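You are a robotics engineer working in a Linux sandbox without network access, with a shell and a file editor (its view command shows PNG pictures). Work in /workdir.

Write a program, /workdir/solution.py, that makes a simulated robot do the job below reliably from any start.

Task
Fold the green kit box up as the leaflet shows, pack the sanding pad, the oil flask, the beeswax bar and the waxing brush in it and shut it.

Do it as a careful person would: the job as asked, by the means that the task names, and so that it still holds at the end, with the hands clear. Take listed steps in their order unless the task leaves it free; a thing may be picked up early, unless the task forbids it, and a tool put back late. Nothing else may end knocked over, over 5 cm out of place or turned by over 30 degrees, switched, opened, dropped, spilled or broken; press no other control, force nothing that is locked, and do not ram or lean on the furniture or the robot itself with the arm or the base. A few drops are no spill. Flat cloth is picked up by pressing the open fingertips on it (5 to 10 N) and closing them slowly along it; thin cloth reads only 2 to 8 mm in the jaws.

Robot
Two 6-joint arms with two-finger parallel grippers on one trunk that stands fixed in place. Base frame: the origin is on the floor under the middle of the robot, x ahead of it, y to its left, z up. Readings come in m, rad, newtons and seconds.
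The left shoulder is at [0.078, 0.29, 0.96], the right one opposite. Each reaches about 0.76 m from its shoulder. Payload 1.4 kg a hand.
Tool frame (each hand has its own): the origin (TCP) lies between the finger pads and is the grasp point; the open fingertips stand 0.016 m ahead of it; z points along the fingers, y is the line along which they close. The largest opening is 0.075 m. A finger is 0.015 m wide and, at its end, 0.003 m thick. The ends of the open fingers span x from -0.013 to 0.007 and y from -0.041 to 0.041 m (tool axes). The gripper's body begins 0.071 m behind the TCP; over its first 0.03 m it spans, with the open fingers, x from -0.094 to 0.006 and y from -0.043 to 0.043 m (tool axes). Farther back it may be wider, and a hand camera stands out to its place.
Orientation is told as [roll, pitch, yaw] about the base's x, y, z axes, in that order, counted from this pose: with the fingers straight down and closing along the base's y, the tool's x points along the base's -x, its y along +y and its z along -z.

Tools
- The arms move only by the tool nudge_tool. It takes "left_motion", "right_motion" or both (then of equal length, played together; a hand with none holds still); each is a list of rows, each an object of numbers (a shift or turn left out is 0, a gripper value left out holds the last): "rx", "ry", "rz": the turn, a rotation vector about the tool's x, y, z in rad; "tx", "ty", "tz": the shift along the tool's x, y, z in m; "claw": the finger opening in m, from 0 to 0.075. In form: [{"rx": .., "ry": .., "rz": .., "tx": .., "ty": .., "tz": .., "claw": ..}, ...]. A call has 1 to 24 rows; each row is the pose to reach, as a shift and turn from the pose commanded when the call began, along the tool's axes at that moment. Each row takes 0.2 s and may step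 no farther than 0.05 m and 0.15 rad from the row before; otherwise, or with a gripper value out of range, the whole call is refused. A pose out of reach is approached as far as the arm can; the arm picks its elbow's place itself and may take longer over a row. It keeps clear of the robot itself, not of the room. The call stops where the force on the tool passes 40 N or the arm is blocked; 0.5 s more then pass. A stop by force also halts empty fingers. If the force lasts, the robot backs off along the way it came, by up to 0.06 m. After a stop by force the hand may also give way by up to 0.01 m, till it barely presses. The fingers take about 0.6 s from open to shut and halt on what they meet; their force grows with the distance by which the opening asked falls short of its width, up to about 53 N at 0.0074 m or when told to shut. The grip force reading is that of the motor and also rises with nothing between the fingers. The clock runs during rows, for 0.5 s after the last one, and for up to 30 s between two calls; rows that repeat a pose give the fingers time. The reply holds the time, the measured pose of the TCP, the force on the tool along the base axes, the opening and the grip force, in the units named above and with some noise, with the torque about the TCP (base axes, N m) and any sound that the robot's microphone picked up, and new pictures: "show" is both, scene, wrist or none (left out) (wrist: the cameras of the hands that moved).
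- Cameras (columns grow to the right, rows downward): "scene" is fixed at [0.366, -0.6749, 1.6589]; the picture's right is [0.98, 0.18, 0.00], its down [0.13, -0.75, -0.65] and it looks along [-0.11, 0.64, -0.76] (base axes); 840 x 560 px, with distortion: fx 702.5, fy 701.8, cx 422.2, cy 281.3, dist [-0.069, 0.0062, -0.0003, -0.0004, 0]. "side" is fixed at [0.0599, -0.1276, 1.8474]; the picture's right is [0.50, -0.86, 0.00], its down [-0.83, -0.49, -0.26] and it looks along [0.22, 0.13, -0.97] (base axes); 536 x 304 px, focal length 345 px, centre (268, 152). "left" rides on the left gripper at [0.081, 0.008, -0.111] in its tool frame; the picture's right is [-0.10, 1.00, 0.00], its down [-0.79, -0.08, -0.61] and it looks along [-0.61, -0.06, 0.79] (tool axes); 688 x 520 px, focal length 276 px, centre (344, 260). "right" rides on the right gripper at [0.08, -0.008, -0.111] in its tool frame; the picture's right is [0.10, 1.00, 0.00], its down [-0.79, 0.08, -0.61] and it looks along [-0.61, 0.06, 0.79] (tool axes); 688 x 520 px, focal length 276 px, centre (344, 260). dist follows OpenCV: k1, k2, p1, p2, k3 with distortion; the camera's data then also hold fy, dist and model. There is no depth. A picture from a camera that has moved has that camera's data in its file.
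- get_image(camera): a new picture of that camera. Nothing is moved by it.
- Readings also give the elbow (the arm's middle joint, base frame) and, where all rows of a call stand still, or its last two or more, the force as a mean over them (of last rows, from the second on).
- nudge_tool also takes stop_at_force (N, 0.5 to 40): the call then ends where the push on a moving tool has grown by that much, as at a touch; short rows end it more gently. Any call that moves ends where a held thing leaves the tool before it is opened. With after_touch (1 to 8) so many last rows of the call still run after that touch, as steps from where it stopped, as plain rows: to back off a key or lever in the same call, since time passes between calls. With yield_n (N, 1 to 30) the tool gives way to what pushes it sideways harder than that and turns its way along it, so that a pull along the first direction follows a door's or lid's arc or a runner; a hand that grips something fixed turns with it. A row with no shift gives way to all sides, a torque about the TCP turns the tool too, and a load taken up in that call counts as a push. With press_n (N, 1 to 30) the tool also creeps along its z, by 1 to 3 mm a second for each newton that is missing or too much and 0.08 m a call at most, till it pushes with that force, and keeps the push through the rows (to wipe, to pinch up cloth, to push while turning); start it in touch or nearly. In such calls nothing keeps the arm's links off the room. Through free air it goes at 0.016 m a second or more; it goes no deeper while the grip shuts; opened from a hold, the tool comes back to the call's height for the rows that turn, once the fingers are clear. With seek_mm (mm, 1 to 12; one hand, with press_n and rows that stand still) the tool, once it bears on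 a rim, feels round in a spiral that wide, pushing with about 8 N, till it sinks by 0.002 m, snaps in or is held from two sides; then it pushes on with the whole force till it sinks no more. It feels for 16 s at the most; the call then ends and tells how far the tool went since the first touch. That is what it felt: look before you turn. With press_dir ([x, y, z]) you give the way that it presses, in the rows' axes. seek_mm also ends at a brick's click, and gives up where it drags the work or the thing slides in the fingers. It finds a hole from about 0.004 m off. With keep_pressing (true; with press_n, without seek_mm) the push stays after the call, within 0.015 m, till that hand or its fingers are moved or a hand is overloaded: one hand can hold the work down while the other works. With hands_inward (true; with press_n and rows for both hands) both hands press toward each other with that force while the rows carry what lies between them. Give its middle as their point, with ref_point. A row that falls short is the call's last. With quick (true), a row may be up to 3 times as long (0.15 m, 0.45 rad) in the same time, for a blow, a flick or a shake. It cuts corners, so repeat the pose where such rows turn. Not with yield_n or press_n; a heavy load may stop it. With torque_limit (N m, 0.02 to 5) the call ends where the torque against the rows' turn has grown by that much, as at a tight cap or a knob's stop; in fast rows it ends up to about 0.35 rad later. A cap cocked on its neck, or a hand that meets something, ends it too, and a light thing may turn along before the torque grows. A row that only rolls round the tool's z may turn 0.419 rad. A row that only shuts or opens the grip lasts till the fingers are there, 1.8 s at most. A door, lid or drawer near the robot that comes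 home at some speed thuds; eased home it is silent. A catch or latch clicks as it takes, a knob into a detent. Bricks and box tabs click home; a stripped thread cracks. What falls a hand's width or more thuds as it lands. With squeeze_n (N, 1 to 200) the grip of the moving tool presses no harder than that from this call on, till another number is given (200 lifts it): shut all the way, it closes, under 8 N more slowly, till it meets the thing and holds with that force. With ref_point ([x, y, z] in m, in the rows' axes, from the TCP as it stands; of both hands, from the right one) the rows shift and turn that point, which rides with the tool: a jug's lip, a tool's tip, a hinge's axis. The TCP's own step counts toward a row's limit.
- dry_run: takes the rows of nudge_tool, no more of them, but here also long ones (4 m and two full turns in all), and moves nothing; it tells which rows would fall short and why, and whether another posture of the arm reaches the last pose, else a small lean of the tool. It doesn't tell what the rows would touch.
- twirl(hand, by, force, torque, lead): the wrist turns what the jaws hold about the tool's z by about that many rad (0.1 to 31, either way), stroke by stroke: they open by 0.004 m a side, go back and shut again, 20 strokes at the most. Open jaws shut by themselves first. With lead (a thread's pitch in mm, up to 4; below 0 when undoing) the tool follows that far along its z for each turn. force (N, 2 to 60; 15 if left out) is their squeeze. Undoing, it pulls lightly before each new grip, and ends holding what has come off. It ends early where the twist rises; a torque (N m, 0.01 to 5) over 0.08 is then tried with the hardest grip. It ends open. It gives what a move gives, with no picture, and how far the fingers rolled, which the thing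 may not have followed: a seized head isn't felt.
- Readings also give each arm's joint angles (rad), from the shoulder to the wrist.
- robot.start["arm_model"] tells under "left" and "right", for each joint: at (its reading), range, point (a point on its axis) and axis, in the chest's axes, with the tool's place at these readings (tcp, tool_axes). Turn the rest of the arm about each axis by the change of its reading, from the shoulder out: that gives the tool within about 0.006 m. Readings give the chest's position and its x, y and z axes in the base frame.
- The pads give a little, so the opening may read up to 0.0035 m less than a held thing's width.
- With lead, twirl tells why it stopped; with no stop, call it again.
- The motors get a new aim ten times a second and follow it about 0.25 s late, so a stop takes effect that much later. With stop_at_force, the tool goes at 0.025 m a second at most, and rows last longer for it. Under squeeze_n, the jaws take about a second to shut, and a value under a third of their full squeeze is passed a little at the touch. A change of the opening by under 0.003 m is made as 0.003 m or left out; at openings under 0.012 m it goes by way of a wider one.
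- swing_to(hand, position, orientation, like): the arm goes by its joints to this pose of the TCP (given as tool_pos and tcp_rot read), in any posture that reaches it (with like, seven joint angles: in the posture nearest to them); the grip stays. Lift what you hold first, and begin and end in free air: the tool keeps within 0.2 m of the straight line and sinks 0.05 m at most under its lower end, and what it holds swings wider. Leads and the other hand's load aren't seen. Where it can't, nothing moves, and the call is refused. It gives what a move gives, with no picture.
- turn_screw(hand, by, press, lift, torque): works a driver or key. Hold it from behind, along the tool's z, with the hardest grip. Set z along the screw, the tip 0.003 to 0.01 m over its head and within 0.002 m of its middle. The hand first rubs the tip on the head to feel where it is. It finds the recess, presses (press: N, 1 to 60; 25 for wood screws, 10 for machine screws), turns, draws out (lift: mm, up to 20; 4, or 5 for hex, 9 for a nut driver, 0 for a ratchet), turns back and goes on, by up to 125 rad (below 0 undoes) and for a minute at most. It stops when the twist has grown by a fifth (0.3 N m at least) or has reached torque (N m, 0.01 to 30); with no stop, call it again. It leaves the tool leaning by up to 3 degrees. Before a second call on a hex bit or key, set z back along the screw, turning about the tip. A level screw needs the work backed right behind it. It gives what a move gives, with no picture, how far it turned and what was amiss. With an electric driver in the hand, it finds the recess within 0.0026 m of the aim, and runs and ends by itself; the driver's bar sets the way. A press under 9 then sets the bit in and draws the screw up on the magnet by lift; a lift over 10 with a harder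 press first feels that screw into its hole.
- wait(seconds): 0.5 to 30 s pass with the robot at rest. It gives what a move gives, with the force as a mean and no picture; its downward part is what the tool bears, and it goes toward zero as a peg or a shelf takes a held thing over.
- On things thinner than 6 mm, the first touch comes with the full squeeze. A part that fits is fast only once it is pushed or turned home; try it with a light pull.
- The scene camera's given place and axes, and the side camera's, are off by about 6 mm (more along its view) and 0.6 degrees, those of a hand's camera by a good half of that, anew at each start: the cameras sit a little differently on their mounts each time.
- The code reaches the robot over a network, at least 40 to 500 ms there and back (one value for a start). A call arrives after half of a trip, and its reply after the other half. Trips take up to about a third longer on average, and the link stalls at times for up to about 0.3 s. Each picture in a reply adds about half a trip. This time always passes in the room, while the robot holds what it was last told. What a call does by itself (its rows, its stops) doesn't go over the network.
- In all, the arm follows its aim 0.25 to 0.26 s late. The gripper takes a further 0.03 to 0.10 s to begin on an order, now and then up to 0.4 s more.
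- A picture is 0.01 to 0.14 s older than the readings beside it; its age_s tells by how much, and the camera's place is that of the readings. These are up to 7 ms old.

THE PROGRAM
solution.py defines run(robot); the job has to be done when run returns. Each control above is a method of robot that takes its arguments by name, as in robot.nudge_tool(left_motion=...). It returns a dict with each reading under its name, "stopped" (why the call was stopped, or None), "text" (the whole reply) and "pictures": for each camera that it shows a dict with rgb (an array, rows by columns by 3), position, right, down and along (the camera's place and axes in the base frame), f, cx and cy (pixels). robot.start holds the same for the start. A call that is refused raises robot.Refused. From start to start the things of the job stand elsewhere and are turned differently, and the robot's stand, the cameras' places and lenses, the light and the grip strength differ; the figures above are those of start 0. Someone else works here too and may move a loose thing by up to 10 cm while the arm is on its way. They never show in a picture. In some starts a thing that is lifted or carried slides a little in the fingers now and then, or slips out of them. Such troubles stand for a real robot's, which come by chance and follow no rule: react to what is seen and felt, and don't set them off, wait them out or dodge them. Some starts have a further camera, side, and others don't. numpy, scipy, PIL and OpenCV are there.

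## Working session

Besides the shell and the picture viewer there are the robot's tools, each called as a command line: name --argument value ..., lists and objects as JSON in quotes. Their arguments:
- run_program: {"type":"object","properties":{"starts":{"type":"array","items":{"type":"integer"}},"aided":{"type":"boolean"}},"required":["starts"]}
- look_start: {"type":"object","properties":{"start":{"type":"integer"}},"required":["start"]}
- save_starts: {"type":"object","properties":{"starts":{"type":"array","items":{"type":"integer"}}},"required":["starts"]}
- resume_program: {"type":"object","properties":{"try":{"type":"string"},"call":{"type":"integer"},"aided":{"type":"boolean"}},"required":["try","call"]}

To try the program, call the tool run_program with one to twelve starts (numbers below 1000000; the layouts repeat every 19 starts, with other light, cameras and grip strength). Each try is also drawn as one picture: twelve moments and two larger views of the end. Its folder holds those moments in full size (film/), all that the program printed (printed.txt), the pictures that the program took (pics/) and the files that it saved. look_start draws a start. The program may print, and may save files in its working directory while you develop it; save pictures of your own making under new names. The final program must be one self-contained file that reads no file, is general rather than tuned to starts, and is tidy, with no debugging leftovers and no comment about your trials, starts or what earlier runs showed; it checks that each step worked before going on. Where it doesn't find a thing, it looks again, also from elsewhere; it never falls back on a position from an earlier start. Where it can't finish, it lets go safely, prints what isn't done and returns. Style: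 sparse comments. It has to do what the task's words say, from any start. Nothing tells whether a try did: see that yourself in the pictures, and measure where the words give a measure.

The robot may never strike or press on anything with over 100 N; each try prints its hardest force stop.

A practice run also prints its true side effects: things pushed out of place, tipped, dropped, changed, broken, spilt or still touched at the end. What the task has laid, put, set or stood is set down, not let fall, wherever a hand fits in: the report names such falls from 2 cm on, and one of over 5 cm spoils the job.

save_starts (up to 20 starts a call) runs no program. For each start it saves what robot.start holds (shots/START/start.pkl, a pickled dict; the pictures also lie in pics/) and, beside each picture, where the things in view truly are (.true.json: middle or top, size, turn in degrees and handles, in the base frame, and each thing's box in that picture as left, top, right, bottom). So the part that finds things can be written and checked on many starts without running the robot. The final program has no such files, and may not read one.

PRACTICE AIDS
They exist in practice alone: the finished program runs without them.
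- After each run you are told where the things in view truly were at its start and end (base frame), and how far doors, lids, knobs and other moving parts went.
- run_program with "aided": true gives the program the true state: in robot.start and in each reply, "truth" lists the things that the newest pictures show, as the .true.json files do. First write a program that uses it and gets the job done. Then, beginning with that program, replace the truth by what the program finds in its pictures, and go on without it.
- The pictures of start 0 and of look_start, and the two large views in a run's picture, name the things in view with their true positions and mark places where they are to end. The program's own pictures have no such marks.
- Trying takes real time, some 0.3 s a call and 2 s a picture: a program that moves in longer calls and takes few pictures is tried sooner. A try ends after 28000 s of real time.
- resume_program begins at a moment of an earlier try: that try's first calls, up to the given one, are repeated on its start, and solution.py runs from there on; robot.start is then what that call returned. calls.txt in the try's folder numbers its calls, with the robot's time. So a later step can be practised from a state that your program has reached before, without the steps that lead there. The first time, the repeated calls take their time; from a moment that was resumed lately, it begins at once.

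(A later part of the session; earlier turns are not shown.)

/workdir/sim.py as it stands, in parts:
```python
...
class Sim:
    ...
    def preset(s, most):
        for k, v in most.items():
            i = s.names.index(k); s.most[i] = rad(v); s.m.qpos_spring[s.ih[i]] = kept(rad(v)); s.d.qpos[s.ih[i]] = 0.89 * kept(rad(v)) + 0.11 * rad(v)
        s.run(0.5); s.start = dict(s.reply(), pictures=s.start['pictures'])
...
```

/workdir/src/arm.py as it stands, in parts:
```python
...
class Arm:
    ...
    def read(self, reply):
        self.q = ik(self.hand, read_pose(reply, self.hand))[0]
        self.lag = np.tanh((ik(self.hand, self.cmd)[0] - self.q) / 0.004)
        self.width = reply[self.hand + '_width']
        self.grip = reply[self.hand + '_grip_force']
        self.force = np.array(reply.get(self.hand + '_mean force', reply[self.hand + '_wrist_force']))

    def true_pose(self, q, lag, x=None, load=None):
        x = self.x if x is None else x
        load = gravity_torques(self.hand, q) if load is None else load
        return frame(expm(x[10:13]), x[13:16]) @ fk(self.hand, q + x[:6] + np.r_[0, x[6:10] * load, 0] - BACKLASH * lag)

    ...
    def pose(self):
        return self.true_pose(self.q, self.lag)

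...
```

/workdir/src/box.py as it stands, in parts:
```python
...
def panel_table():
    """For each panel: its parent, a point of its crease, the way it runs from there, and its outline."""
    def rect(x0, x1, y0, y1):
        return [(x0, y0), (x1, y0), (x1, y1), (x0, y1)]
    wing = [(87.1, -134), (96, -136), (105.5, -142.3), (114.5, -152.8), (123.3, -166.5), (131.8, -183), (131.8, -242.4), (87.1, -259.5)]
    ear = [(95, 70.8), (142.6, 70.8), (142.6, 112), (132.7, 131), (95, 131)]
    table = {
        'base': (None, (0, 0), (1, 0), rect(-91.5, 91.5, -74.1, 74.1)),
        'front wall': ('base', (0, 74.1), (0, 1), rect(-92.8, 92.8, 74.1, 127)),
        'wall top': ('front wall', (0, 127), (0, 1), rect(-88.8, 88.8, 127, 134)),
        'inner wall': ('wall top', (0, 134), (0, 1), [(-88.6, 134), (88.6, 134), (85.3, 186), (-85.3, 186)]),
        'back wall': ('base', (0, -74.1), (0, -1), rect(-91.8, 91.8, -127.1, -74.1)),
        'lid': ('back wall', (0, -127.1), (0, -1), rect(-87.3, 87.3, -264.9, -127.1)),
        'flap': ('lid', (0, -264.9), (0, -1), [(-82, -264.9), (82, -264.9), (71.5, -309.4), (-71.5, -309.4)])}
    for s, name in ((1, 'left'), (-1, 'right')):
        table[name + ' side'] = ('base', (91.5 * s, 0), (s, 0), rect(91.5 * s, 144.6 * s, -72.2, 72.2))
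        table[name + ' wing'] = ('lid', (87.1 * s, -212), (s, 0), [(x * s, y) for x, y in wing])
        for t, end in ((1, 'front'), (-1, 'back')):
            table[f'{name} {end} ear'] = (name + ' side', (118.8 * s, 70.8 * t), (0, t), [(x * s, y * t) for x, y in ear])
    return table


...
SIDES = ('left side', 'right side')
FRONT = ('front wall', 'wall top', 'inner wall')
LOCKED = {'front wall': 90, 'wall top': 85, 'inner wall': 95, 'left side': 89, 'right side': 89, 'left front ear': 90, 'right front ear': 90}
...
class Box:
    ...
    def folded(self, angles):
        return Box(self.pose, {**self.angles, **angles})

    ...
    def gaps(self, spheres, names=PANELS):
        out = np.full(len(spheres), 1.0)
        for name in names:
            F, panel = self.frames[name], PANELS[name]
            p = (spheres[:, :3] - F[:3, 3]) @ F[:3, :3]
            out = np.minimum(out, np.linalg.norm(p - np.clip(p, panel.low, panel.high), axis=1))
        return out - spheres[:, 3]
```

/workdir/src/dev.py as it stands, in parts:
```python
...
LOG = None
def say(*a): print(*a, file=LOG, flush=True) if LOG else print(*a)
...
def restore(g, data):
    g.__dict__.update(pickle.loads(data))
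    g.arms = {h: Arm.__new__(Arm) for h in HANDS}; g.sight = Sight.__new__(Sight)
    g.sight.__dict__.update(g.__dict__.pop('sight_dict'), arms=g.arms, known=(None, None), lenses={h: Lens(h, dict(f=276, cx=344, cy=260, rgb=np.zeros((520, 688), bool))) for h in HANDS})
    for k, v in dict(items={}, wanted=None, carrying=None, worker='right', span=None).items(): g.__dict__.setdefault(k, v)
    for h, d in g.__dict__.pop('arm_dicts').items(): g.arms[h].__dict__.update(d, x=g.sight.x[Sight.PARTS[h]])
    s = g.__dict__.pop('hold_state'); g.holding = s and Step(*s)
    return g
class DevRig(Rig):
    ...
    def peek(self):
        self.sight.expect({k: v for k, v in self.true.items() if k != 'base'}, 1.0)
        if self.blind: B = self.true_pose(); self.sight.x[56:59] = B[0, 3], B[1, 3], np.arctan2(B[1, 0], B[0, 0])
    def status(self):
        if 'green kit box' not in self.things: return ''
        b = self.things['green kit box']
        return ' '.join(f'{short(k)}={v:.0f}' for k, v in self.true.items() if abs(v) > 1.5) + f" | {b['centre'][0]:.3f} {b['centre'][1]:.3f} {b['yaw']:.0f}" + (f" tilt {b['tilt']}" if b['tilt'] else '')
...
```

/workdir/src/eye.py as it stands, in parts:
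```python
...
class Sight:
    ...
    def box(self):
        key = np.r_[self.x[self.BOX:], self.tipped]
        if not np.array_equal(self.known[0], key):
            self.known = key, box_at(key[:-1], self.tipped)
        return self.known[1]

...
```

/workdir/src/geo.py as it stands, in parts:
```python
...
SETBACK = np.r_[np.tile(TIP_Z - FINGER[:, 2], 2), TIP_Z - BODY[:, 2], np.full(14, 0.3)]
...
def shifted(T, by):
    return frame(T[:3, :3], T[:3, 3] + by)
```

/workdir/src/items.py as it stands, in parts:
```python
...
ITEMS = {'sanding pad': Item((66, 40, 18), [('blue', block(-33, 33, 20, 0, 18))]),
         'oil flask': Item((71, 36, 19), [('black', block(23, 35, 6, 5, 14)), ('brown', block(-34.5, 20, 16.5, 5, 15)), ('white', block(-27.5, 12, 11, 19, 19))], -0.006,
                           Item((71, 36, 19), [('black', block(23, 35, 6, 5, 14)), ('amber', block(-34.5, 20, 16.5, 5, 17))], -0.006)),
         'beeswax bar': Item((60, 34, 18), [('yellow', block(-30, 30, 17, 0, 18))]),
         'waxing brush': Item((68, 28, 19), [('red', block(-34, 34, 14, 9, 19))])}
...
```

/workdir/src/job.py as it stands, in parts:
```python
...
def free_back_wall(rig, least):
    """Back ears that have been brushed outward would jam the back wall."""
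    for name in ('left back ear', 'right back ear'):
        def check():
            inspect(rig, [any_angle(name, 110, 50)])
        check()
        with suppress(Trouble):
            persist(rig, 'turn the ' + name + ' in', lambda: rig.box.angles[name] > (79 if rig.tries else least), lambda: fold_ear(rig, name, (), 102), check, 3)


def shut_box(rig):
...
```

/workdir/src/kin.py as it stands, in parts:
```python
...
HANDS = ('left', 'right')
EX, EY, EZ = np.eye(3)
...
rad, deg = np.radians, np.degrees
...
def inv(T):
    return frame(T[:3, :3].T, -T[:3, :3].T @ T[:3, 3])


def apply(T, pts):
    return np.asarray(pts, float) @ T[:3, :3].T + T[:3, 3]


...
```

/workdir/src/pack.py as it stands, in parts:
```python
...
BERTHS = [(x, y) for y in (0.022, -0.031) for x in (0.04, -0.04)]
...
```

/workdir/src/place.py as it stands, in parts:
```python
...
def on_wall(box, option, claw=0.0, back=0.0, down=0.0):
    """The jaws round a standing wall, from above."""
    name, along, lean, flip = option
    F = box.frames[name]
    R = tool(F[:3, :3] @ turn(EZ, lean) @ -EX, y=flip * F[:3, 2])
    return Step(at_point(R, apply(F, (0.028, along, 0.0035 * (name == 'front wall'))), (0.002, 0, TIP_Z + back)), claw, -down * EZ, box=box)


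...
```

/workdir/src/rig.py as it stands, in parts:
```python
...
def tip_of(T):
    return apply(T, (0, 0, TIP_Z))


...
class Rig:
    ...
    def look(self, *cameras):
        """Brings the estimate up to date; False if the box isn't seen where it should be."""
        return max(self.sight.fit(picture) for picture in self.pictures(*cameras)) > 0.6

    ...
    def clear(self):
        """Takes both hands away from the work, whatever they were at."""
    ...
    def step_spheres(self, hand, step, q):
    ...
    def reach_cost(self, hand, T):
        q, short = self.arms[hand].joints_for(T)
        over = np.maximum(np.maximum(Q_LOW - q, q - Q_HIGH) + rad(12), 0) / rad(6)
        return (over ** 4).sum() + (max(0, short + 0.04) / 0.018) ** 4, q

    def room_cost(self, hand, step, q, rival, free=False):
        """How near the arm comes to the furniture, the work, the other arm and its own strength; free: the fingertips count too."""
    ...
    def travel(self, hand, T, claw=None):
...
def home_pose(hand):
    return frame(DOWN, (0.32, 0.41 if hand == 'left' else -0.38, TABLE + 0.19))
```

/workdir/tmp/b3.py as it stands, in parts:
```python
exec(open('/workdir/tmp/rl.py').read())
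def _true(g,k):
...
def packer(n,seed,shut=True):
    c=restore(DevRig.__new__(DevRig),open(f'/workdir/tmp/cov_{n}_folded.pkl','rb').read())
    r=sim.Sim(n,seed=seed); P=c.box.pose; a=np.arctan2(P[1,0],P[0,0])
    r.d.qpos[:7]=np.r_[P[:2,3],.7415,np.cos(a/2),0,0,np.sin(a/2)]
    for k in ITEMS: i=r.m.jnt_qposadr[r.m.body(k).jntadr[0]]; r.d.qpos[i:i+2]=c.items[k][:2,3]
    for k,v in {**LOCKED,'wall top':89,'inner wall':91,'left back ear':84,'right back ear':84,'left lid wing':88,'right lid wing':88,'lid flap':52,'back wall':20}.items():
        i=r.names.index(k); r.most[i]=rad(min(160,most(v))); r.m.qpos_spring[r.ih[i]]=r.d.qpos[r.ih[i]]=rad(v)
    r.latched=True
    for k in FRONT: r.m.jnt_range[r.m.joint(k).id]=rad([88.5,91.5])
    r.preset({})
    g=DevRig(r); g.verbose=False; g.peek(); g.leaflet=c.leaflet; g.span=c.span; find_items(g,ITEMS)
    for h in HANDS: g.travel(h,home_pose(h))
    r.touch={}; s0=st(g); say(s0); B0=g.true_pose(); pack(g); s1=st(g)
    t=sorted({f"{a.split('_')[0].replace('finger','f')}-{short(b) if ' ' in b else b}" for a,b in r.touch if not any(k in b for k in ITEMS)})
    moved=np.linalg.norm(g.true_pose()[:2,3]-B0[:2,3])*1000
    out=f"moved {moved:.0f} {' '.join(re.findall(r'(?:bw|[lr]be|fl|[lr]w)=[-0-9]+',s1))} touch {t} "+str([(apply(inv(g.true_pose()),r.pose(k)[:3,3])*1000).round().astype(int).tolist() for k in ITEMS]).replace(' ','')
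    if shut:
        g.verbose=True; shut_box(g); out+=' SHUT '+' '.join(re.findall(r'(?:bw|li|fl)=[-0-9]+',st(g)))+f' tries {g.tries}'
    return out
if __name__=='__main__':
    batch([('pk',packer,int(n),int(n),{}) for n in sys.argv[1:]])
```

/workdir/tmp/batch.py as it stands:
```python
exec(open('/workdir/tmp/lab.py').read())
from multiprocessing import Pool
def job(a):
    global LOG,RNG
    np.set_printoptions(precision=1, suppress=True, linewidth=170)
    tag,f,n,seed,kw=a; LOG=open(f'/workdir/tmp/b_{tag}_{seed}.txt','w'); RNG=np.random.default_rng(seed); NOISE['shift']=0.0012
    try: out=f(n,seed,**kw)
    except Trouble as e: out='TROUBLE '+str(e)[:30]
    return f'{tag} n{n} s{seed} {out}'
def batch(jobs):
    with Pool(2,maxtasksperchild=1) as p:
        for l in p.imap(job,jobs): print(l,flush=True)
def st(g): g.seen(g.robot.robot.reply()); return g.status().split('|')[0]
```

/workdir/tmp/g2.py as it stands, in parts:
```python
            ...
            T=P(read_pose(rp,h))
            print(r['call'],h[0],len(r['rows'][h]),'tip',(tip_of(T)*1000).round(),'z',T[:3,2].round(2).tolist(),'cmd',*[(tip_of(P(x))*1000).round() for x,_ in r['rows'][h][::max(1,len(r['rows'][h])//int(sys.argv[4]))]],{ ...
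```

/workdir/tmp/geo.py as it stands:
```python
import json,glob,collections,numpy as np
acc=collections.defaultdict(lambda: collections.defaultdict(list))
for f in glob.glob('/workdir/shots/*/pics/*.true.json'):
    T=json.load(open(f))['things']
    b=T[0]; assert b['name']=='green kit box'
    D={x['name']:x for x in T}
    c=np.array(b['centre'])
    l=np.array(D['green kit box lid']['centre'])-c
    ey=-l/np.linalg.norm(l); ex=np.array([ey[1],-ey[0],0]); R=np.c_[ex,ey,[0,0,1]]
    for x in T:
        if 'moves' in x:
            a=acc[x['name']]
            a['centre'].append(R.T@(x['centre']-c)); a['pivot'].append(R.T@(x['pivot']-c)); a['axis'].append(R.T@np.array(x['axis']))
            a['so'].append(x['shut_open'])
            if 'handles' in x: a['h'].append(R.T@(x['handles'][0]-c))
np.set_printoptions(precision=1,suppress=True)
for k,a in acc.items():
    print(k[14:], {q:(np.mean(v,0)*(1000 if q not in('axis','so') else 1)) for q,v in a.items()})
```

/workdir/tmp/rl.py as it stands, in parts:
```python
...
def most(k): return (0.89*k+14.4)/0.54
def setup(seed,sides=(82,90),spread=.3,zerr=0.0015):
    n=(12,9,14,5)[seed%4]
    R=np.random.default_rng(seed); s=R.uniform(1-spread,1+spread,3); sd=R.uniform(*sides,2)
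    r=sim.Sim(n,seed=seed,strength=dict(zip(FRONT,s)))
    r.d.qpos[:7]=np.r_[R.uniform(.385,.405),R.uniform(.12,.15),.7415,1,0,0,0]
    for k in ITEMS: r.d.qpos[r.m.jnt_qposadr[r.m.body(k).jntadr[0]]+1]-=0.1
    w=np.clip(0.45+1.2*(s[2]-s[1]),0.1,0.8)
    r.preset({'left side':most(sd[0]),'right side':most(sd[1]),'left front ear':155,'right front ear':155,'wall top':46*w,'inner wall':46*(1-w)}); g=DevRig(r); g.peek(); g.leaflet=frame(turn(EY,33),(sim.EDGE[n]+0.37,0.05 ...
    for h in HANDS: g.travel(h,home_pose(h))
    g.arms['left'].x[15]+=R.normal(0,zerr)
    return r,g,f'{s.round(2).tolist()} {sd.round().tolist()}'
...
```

```bash
cd /workdir && cat tmp/lab.py | cut -c1-220 && cat > tmp/b4.py <<'EOF'
exec(open('/workdir/tmp/rl.py').read())
def see_lid(g): g.clear(); g.look(); g.peek(); say('=>',g.status()); g.hist.append('/'.join(f"{g.true[k]:.0f}" for k in ('back wall','lid','flap')))
def shutter(n,seed,bw=17,li=0,fl=52,ears=84,err=0.003):
    c=restore(DevRig.__new__(DevRig),open(f'/workdir/tmp/cov_{n}_folded.pkl','rb').read()); R=np.random.default_rng(seed)
    r=sim.Sim(n,seed=seed); P=c.box.pose; a=np.arctan2(P[1,0],P[0,0])
    r.d.qpos[:7]=np.r_[P[:2,3],.7415,np.cos(a/2),0,0,np.sin(a/2)]
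    for k,b in zip(ITEMS,BERTHS): i=r.m.jnt_qposadr[r.m.body(k).jntadr[0]]; r.d.qpos[i:i+7]=np.r_[apply(P,(*b,0.0135)),np.cos(a/2),0,0,np.sin(a/2)]
    for k,v in {**LOCKED,'wall top':89,'inner wall':91,'left back ear':ears,'right back ear':ears,'left lid wing':R.uniform(85,93),'right lid wing':R.uniform(85,93),'lid flap':fl,'back wall':bw+3,'lid':li}.items():
        i=r.names.index(k); r.most[i]=rad(min(160,most(v)))*(v>0); r.m.qpos_spring[r.ih[i]]=r.d.qpos[r.ih[i]]=rad(v)
    r.latched=True
    for k in FRONT: r.m.jnt_range[r.m.joint(k).id]=rad([88.5,91.5])
    r.preset({})
    g=DevRig(r); g.verbose=False; g.peek(); g.leaflet=c.leaflet; g.span=c.span; g.hist=[]
    for h in HANDS: g.travel(h,home_pose(h))
    g.arms['right'].x[13:16]+=R.normal(0,err,3)
    g.verbose=True
    try: shut_box(g)
    except Trouble as e: g.hist.append(str(e))
    L=open(LOG.name).read()
    return f"{P[:2,3].round(3).tolist()}->{g.true_pose()[:2,3].round(3).tolist()} {bw}/{li}: "+' '.join(g.hist)+f" maxflap {deg(r.most[r.names.index('lid flap')]):.0f} setb {re.findall('SETBACK (.{25})',L)} cost {re.findall(r'(shut|tuck|hold).*cost ([0-9]+)',L)[:3]}".replace("', '",' ').replace("'",'')
if __name__=='__main__':
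    batch([('sh',shutter,int(n.split(':')[0]),int(n.split(':')[0])+100*i,eval('dict('+(n.split(':')+[''])[1]+')')) for i,n in enumerate(sys.argv[1:])])
EOF
export OMP_NUM_THREADS=1 OPENBLAS_NUM_THREADS=1; time python3 tmp/b4.py 9 14 2>&1 | tail; cut -c1-170 tmp/b_sh_9.txt | sed 's/fw=.*be=[0-9]* //' | head -90
```

```text
import sys,time,os; sys.path.insert(0,'/workdir'); os.chdir('/workdir/tmp')
import sim
for f in 'kin arm box geo eye items rig survey fold place pack shut job dev'.split():
    if os.path.exists(f'/workdir/src/{f}.py'): exec(compile(open(f'/workdir/src/{f}.py').read(), f, 'exec'))
BACKLASH*=0; PRIOR_MEAN[6:10]=0; DevRig.blind=True
NOISE=dict(shift=0.0); RNG=np.random.default_rng(0)
def _look(g,*c):
    g.seen(g.robot.robot.reply()); B=g.true_pose(); g.sight.x[56:59]=B[0,3],B[1,3],np.arctan2(B[1,0],B[0,0])
    g.sight.x[56:58]+=RNG.normal(0,NOISE['shift'],2); return True
def inspect(g,choices,*a): g.seen(g.robot.robot.reply()); g.peek(); say('=>',g.calls,g.status())
DevRig.look=_look; DevRig.snap=lambda g,*c:None; DevRig.mark=lambda g,n:say('MARK',n,g.status())
def _swing(s,hand,**k): s.cmd[hand]=read_pose({hand+'_tool_pos':k['position'],hand+'_tcp_rot':k['orientation']},hand); s.aim[hand]=ik(hand,s.cmd[hand])[0]; s.run(0.5); return s.reply()
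sim.Sim.swing_to=_swing
def begin(n, most={}, **P):
    r=sim.Sim(n, **P); r.preset(most); g=DevRig(r); g.peek(); g.leaflet=frame(turn(EY,33),(sim.EDGE[n]+0.37,0.05,TABLE))
    for h in HANDS: g.travel(h,home_pose(h))
    return r,g
def save(r,g,name): pickle.dump((r,dump(g)),open(f'st_{name}.pkl','wb'))
def load(name):
    r,d=pickle.load(open(f'st_{name}.pkl','rb')); r.touch={}; r.frames=[]; r.start=r.reply()
    return r,DevRig(r,base64.b64encode(zlib.compress(d)))
def touches(r):
    print(sorted({(a.split('_')[0] if 'finger' not in a or a.split('_')[1] in ('16',) else a, b) for a,b in r.touch if not a.endswith('_16')}))
EARS={'left side':150,'right side':150,'left front ear':170,'right front ear':170}
sh n9 s9 [0.378, 0.139]->[0.368, 0.183] 17/0: 15/1/52 15/3/49 18/7/50 17/6/50 19/19/50 19/19/50 20/19/46 21/35/48 21/35/-5 could not shut the lid maxflap 112 setb [the right hand did not go the right hand did not go the right hand did not go the right hand did not go the right hand did not go the right hand did not go the right hand did not go the right hand did not go] cost [(shut 0), (tuck 0), (hold 121)]
sh n14 s114 [0.385, 0.132]->[0.382, 0.173] 17/0: 13/1/50 13/4/49 14/5/48 16/7/48 16/7/47 18/31/49 15/33/49 17/44/2 17/43/-9 could not shut the lid maxflap 112 setb [the right hand did not go the right hand did not go the right hand did not go the right hand did not go the right hand did not go the right hand did not go the right hand did not go the right hand did not go] cost [(shut 0), (tuck 0), (hold 127)]
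=> 3 | 0.378 0.139 180
=> 4 | 0.378 0.139 180
r shut the lid (0, 50, 0, 180, 23) cost 0.0 reach 0.0 {}
l tuck (0, 35, 0, 0) cost 0.0
l hold ('right side', -0.032, 15, 1) cost 121.3
   7 l  err [-0.2  0.3 -0.7] load [-0.  -0.1  0.3] w 32/-1 g 0 | 0.378 0.139 180
   8 l  err [-0.3  0.3 -0.2] load [-0.  -0.2  0.3] w 32/32 g 0 | 0.378 0.139 180
   9 l  err [ 0.1 -0.2  0.3] load [-0.  -0.1  0.2] w 32/32 g 0 | 0.378 0.139 180
   14 r  err [-0.9 -0.1 -1.6] load [ 0.  -0.1  0.1] w -2/-1 g 45 | 0.374 0.139 180
   15 r bw:51 li:4 err [1.1 0.7 4.7] load [ 0.   1.5 -0. ] w -2/0 g 45 | 0.373 0.13
   16 r bw:73 li:7 err [ 14.5 -19.8  -7.4] load [-1.2  9.8 -2.3] w 35/35 g 0 | 0.3
   17 r bw:89 li:11 err [ 21.5 -28.6 -10.8] load [-1.9 17.2 -6.5] w 69/70 g 0 | 0.
SETBACK the right hand did not go where it was told
  SWING right None
  SWING left None
  TRAVEL left cost 79
  SWING left None
  SWING right None
=> | 0.362 0.170 191
GOAL [377.5 125.4] 0.0 | 0.362 0.170 191
l shift the box ('front wall', 0, 0, -1) cost 0.0 reach 0.0 {}
   39 l  err [-0.9 -0.4 -0.4] load [0.1 0.2 0.4] w 32/-1 g 0 | 0.362 0.170 191
   40 l  err [-0.6 -0.3 -0.7] load [0.2 0.2 0.7] w 32/32 g 0 | 0.362 0.170 191
   41 l  err [ 0.1 -0.4  0.3] load [0.2 0.2 0.5] w 32/32 g 0 | 0.362 0.170 191
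   44 l  err [1.9 4.4 0.1] load [-0.2 -0.9  0. ] w 9/0 g 53 | 0.377 0.130 180
   44 l  err [1.9 4.4 0.1] load [-0.2 -0.9  0. ] w 9/0 g 53 | 0.377 0.130 180
=> 47 | 0.377 0.130 180
l fold the left back ear (0.047, 'left', 0, 0, 0, 0, 1) cost 0.0 reach 0.0 {}
   50 l  err [-0.6 -1.9  0.6] load [0.1 0.1 0.4] w 26/-1 g 0 | 0.377 0.130 180
   51 l  err [-1.5  1.3 -2.8] load [0.2 0.1 0.9] w 26/26 g 0 | 0.377 0.130 180
   52 l  err [0.6 0.1 0.6] load [0.1 0.1 0.3] w 26/26 g 0 | 0.377 0.130 180
   54 l lbe:92 err [ 0.8 -0.3  0.6] load [0.  0.2 0.1] w 5/5 g 0 | 0.377 0.130 180
   55 l lbe:97 err [ 0.9 -0.7  0.5] load [-0.   0.4 -0. ] w 5/5 g 0 | 0.377 0.130 180
   56 l lbe:100 err [ 1.  -0.6  0.5] load [-0.1  0.4 -0.1] w 5/5 g 0 | 0.377 0.130 180
   57 l lbe:102 err [ 1.  -0.4  0.4] load [-0.1  0.5 -0.1] w 5/5 g 0 | 0.377 0.130 180
=> 60 | 0.377 0.130 180
=> 61 | 0.377 0.130 180
l fold the right back ear (0.047, 'left', 0, 0, 0, 0, 1) cost 0.0 reach 0.0 {}
   64 l  err [-1.2 -0.5 -1.5] load [0.2 0.2 0.8] w 26/-1 g 0 | 0.377 0.130 180
   65 l  err [-0.4  0.4  0. ] load [0.2 0.1 0.5] w 26/26 g 0 | 0.377 0.130 180
   66 l  err [0.2 0.1 0.3] load [0.1 0.1 0.3] w 26/26 g 0 | 0.377 0.130 180
   68 l rbe:94 err [ 0.8 -1.1  0.8] load [0.1 0.3 0.1] w 5/5 g 0 | 0.377 0.130 180
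   69 l rbe:97 err [ 0.7 -1.1  0.8] load [ 0.   0.4 -0.1] w 5/5 g 0 | 0.377 0.130 180
   70 l rbe:99 err [ 0.6 -0.8  0.8] load [-0.   0.4 -0.3] w 5/5 g 0 | 0.377 0.130 180
   71 l rbe:102 err [ 0.5 -0.7  0.6] load [-0.   0.5 -0.4] w 5/5 g 0 | 0.377 0.130 180
=> 74 | 0.377 0.130 180
r shut the lid (0, 50, 0, 180, 23) cost 0.4 reach 0.0 {'arm': -85}
l tuck (0, 25, 0, 90) cost 0.3
l hold ('right side', -0.032, 15, 1) cost 160.3
   78 l  err [-1.  -0.1 -0.3] load [ 0.1  0.3 -0.4] w 32/-1 g 0 | 0.377 0.130 180
   79 l  err [ 0.2  0.6 -0.6] load [ 0.  -0.2  0.4] w 32/32 g 0 | 0.377 0.130 180
   80 l  err [ 0.3 -0.1  0.2] load [ 0.  -0.1  0.2] w 32/32 g 0 | 0.377 0.130 180
   85 r  err [-1.1  0.2 -1.3] load [ 0.  -0.2  0. ] w -2/-1 g 45 | 0.376 0.131 180
   86 r bw:49 li:6 err [1.4 0.9 4.8] load [-0.   1.3  0. ] w -2/0 g 45 | 0.376 0.1
   87 r bw:71 li:9 err [ 14.  -18.4  -6. ] load [-1.1  9.3 -2.3] w 35/35 g 0 | 0.3
   88 r bw:88 li:12 err [ 21.4 -31.9  -6.3] load [-1.1 19.7 -9.2] w 69/70 g 0 | 0.
SETBACK the right hand did not go where it was told
  SWING right None
  SWING left None
  TRAVEL left cost 87
  SWING left None
  SWING right None
=> | 0.367 0.157 192
GOAL [377.5 142.4] 0.0 | 0.367 0.157 192
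l shift the box ('front wall', 0, 0, -1) cost 0.0 reach 0.0 {}
   109 l  err [-0.4 -0.3 -0.5] load [0.1 0.1 0.3] w 32/-1 g 0 | 0.367 0.157 192
   110 l  err [-1.   0.  -0.7] load [0.2 0.1 0.6] w 32/32 g 0 | 0.367 0.157 192
   111 l  err [ 0.2 -0.1  0.3] load [0.1 0.1 0.4] w 32/32 g 0 | 0.367 0.157 192
   114 l  err [2.  1.8 0.4] load [-0.1 -0.4 -0. ] w 9/0 g 53 | 0.379 0.144 180
   114 l  err [2.  1.8 0.4] load [-0.1 -0.4 -0. ] w 9/0 g 53 | 0.379 0.144 180
=> 117 | 0.379 0.144 180
l fold the left back ear (0.047, 'left', 0, 0, 0, 0, 1) cost 0.0 reach 0.0 {}
   120 l  err [-1.9 -1.2 -1.8] load [0.2 0.2 1. ] w 26/-1 g 0 | 0.379 0.144 180
   121 l  err [-0.5 -0.  -0.6] load [0.2 0.1 1. ] w 26/26 g 0 | 0.379 0.144 180
   122 l  err [ 0.2 -0.2  0.5] load [0.2 0.1 0.7] w 26/26 g 0 | 0.379 0.144 180
   124 l lbe:93 err [ 0.2 -0.4  0.5] load [0.2 0.2 0.5] w 5/5 g 0 | 0.379 0.144 180
   125 l lbe:97 err [ 0.2 -0.5  0.5] load [0.2 0.3 0.4] w 5/5 g 0 | 0.379 0.144 180
   126 l lbe:100 err [ 0.2 -0.3  0.4] load [0.2 0.4 0.3] w 5/5 g 0 | 0.379 0.144 18
   127 l lbe:102 err [ 0.2 -0.2  0.4] load [0.2 0.4 0.1] w 5/5 g 0 | 0.379 0.144 1
=> 130 | 0.379 0.144 180
=> 131 | 0.379 0.144 180
l fold the right back ear (0.047, 'left', 0, 0, 0, 0, 1) cost 0.0 reach 0.0 {}
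   134 l  err [ 0.6 -0.6 -0.1] load [-0.1  0.1  0.1] w 26/-1 g 0 | 0.379 0.144 180
   135 l  err [-1.4  0.8 -1.1] load [0.1 0.  0.4] w 26/26 g 0 | 0.379 0.144 180
   136 l  err [-0.2 -0.   0.2] load [0.1 0.1 0.2] w 26/26 g 0 | 0.379 0.144 180
   138 l rbe:94 err [ 0.6 -0.6  0.9] load [ 0.   0.2 -0.1] w 5/5 g 0 | 0.379 0.144 
   139 l rbe:97 err [ 0.7 -0.9  0.8] load [-0.   0.3 -0.2] w 5/5 g 0 | 0.379 0.144 
   140 l rbe:99 err [ 0.7 -0.7  0.5] load [-0.1  0.3 -0.3] w 5/5 g 0 | 0.379 0.144 
   141 l rbe:102 err [ 0.7 -0.6  0.3] load [-0.2  0.4 -0.4] w 5/5 g 0 | 0.379 0.144
=> 144 | 0.379 0.144 180
real	4m33.045s
user	8m24.718s
sys	0m0.627s
```

```bash
cd /workdir && sed -n '1,12p' tmp/b_sh_9.txt | sed 's/fw=.*rfe=[0-9]* //' | cut -c1-150; cat > tmp/t.py <<'EOF'
exec(open('/workdir/tmp/lab.py').read())
c=restore(DevRig.__new__(DevRig),open(f'/workdir/tmp/cov_9_folded.pkl','rb').read()); c.items={}
for tot in (115,125,133):
  b=c.box.folded({'back wall':89,'lid':tot-89})
  for name,sg in zip(SIDES,(1,-1)):
    for along in (0.02,0.032):
      out=[]
      for lean in (-40,-30,-15,15,30,40):
        best=[]
        for flip in (1,-1):
            o=(name,along*sg,-lean*sg,flip); s=on_wall(b,o,0.032); r,q=c.reach_cost('left',s.T); k=c.room_cost('left',s,q,None)
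            best.append((r+k,f"{r:.0f}+{k:.0f}({(s.T[:3,2]@b.pose[:3,1]):.1f})"))
        out.append(min(best)[1])
      print(tot,name,along,(apply(inv(b.pose),tip_of(s.T))*1000).round(),*out)
EOF
python3 tmp/t.py
```

```text
=> 3 rbe=84 | 0.378 0.139 180
=> 4 rbe=84 | 0.378 0.139 180
r shut the lid (0, 50, 0, 180, 23) cost 0.0 reach 0.0 {}
l tuck (0, 35, 0, 0) cost 0.0
l hold ('right side', -0.032, 15, 1) cost 121.3
   7 l  err [-0.2  0.3 -0.7] load [-0.  -0.1  0.3] w 32/-1 g 0 rbe=84 | 0.378 0.139 180
   8 l  err [-0.3  0.3 -0.2] load [-0.  -0.2  0.3] w 32/32 g 0 rbe=84 | 0.378 0.139 180
   9 l  err [ 0.1 -0.2  0.3] load [-0.  -0.1  0.2] w 32/32 g 0 rbe=84 | 0.378 0.139 180
   14 r  err [-0.9 -0.1 -1.6] load [ 0.  -0.1  0.1] w -2/-1 g 45 rbe=84 | 0.374 0.139 180
   15 r bw:51 li:4 err [1.1 0.7 4.7] load [ 0.   1.5 -0. ] w -2/0 g 45 rbe=88 | 0.373 0.139 180
   16 r bw:73 li:7 err [ 14.5 -19.8  -7.4] load [-1.2  9.8 -2.3] w 35/35 g 0 rbe=88 | 0.373 0.155 185
   17 r bw:89 li:11 err [ 21.5 -28.6 -10.8] load [-1.9 17.2 -6.5] w 69/70 g 0 rbe=88 | 0.365 0.175 191
115 left side 0.02 [92. 18. 28.] 0+27(-0.6) 0+46(-0.5) 0+100(-0.3) 0+93(0.3) 1+82(0.5) 204+114(0.6)
115 left side 0.032 [92. 30. 28.] 0+2(-0.6) 0+40(-0.5) 0+130(-0.3) 0+171(0.3) 0+84(0.5) 33+114(0.6)
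115 right side 0.02 [-92.  22.  31.] 0+27(-0.6) 0+46(-0.5) 0+100(-0.3) 0+79(0.3) 0+82(0.5) 0+114(0.6)
115 right side 0.032 [-92.  34.  31.] 0+2(-0.6) 0+40(-0.5) 0+130(-0.3) 0+179(0.3) 0+84(0.5) 0+114(0.6)
125 left side 0.02 [92. 18. 28.] 0+30(-0.6) 0+17(-0.5) 0+8(-0.3) 0+59(0.3) 1+80(0.5) 64+106(0.6)
125 left side 0.032 [92. 30. 28.] 0+26(-0.6) 0+20(-0.5) 0+18(-0.3) 0+111(0.3) 0+77(0.5) 33+114(0.6)
125 right side 0.02 [-92.  22.  31.] 0+30(-0.6) 0+17(-0.5) 0+8(-0.3) 0+59(0.3) 0+80(0.5) 0+45(0.6)
125 right side 0.032 [-92.  34.  31.] 0+26(-0.6) 0+20(-0.5) 0+18(-0.3) 0+111(0.3) 0+77(0.5) 0+114(0.6)
133 left side 0.02 [92. 18. 28.] 0+5(-0.6) 0+3(-0.5) 0+20(-0.3) 0+72(0.3) 1+24(0.5) 64+69(0.6)
133 left side 0.032 [92. 30. 28.] 0+0(-0.6) 0+0(-0.5) 0+2(-0.3) 0+95(0.3) 0+73(0.5) 33+57(0.6)
133 right side 0.02 [-92.  22.  31.] 0+5(-0.6) 0+3(-0.5) 0+20(-0.3) 0+72(0.3) 0+24(0.5) 0+25(0.6)
133 right side 0.032 [-92.  34.  31.] 0+0(-0.6) 0+0(-0.5) 0+2(-0.3) 0+95(0.3) 0+73(0.5) 0+57(0.6)
```

```bash
cd /workdir && cat > tmp/t.py <<'EOF'
exec(open('/workdir/tmp/lab.py').read())
for n in (9,3,17):
  c=restore(DevRig.__new__(DevRig),open(f'/workdir/tmp/cov_{n}_folded.pkl','rb').read()); c.items={}
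  h='left' if n!=17 else 'right'
  bs=[c.box.folded({'back wall':89,'lid':tot-89,'flap':50}) for tot in range(100,136,5)]
  print(n,c.box.pose[:2,3]*1000)
  for name,sg in zip(SIDES,(1,-1)):
    for up,along in ((0,0.028),(0.008,0.035)):
      out=[]
      for lean in (35,42,50):
        for flip in (1,-1):
            o=(name,along*sg,lean*sg,flip); s=on_wall(c.box,o,0.0); s.T=shifted(s.T,up*EZ); r,q=c.reach_cost(h,s.T); k=c.room_cost(h,s,q,None)
            S=c.step_spheres(h,s,q)[0]
            out.append(f"{lean}/{flip}:{r:.0f}+{k:.0f} {min(b.gaps(S[SETBACK>0.04],['lid','flap','left wing','right wing']).min() for b in bs)*1000:.0f}|")
      print(name,along,*out)
EOF
python3 tmp/t.py; cat src/geo.py | head -60
```

```text
9 [377.5 138.5]
left side 0.028 35/1:0+1 -10| 35/-1:0+0 -19| 42/1:0+1 -3| 42/-1:0+0 -19| 50/1:0+5 7| 50/-1:0+0 -19|
left side 0.035 35/1:0+0 -4| 35/-1:0+0 -19| 42/1:0+0 6| 42/-1:0+0 -18| 50/1:0+0 17| 50/-1:0+0 -14|
right side 0.028 35/1:0+0 -19| 35/-1:0+1 -10| 42/1:0+0 -19| 42/-1:0+1 -3| 50/1:0+0 -19| 50/-1:0+5 7|
right side 0.035 35/1:0+0 -19| 35/-1:0+0 -4| 42/1:0+0 -18| 42/-1:0+0 6| 50/1:0+0 -14| 50/-1:0+0 17|
3 [427.5 142.7]
left side 0.028 35/1:0+1 -10| 35/-1:0+0 -19| 42/1:0+1 -3| 42/-1:0+0 -19| 50/1:0+5 7| 50/-1:0+0 -19|
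left side 0.035 35/1:0+0 -4| 35/-1:0+0 -19| 42/1:0+0 6| 42/-1:0+0 -18| 50/1:0+0 17| 50/-1:0+0 -14|
right side 0.028 35/1:0+0 -19| 35/-1:0+1 -10| 42/1:0+0 -19| 42/-1:0+1 -3| 50/1:0+0 -19| 50/-1:0+5 7|
right side 0.035 35/1:0+0 -19| 35/-1:0+0 -4| 42/1:0+0 -18| 42/-1:0+0 6| 50/1:0+0 -14| 50/-1:0+0 17|
17 [427.5 -44.7]
left side 0.028 35/1:2+1 -10| 35/-1:0+0 -19| 42/1:1+1 -3| 42/-1:0+0 -19| 50/1:0+5 7| 50/-1:0+0 -19|
left side 0.035 35/1:1+0 -4| 35/-1:0+0 -19| 42/1:0+0 6| 42/-1:0+0 -18| 50/1:0+0 17| 50/-1:0+0 -14|
right side 0.028 35/1:0+0 -19| 35/-1:0+1 -10| 42/1:0+0 -19| 42/-1:0+1 -3| 50/1:0+0 -19| 50/-1:0+5 7|
right side 0.035 35/1:0+0 -19| 35/-1:0+0 -4| 42/1:0+0 -18| 42/-1:0+0 6| 50/1:0+0 -14| 50/-1:0+0 17|


# ---------------------------------------------------------------- shapes of the hands
OPEN = 0.075
# a finger from its tip back, in mm: z, the x of its sloping back, its thickness; its front is at x = 7
PROFILE = np.array([(16, -3, 1.5), (-13, -25, 6), (-36, -48, 14), (-55, -92, 21), (-71, -92, 21)])


def finger_at(z):
    return [np.interp(-z, -PROFILE[:, 0], PROFILE[:, i]) for i in (1, 2)]


def finger_spheres():
    out = []
    for z in (15, 9, 2, -6, -15, -25, -37, -50, -64):
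        back, thick = finger_at(z)
        out += [(x, thick / 2, z, thick / 2) for x in np.linspace(back + thick / 4, 7 - thick / 2, int((7 - back) / max(thick, 9)) + 2)]
    return np.array(out) / 1000


def finger_edges():
    out = []
    for z in np.arange(16, -56, -1.5):
        back, thick = finger_at(z)
        out += [(x, y, z) for x in (7, back) for y in (0, thick)]
    return np.array(out) / 1000


FINGER, EDGES = finger_spheres(), finger_edges()
BODY = np.array([(x, y, -86, 19) for x in (-80, -56, -32, -8) for y in (-29, 0, 29)] + [(-44, 0, z, 32) for z in (-115, -140, -165, -190)]
                + [(x, 0, -123, 9) for x in (0, 15, 30, 45, 60)] + [(86, 0, -120, 24)]) / 1000
# how far each sphere of an arm lies behind the fingertips
SETBACK = np.r_[np.tile(TIP_Z - FINGER[:, 2], 2), TIP_Z - BODY[:, 2], np.full(14, 0.3)]


def arm_spheres(hand, T, width, q):
    own = np.vstack([(FINGER + [0, width / 2, 0, 0]) * [1, s, 1, 1] for s in (1, -1)] + [BODY])
    _, pts, axes = chain(hand, q)
    links = [np.r_[pts[4] + 0.06 * s * axes[4], 0.04] for s in (1, -1)] + [np.r_[pts[3], 0.05]]
    links += [np.r_[a + (b - a) * t, 0.045] for a, b, n in ((pts[3], pts[2], 6), (pts[2], pts[1], 5)) for t in np.arange(1, n + 1) / n]
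    return np.vstack([np.c_[apply(T, own[:, :3]), own[:, 3]], links])


def gaps_between(A, B):
    return (cdist(A[:, :3], B[:, :3]) - B[:, 3]).min(1) - A[:, 3]


def gaps_to_block(spheres, F, low, high):
    p = (spheres[:, :3] - F[:3, 3]) @ F[:3, :3]
    beyond = np.maximum(low - p, p - high)
    return np.linalg.norm(np.maximum(beyond, 0), axis=1) + np.minimum(beyond.max(1), 0) - spheres[:, 3]


def turn(axis, degrees):
    return expm(np.asarray(axis, float) * rad(degrees))


def shifted(T, by):
    return frame(T[:3, :3], T[:3, 3] + by)
```

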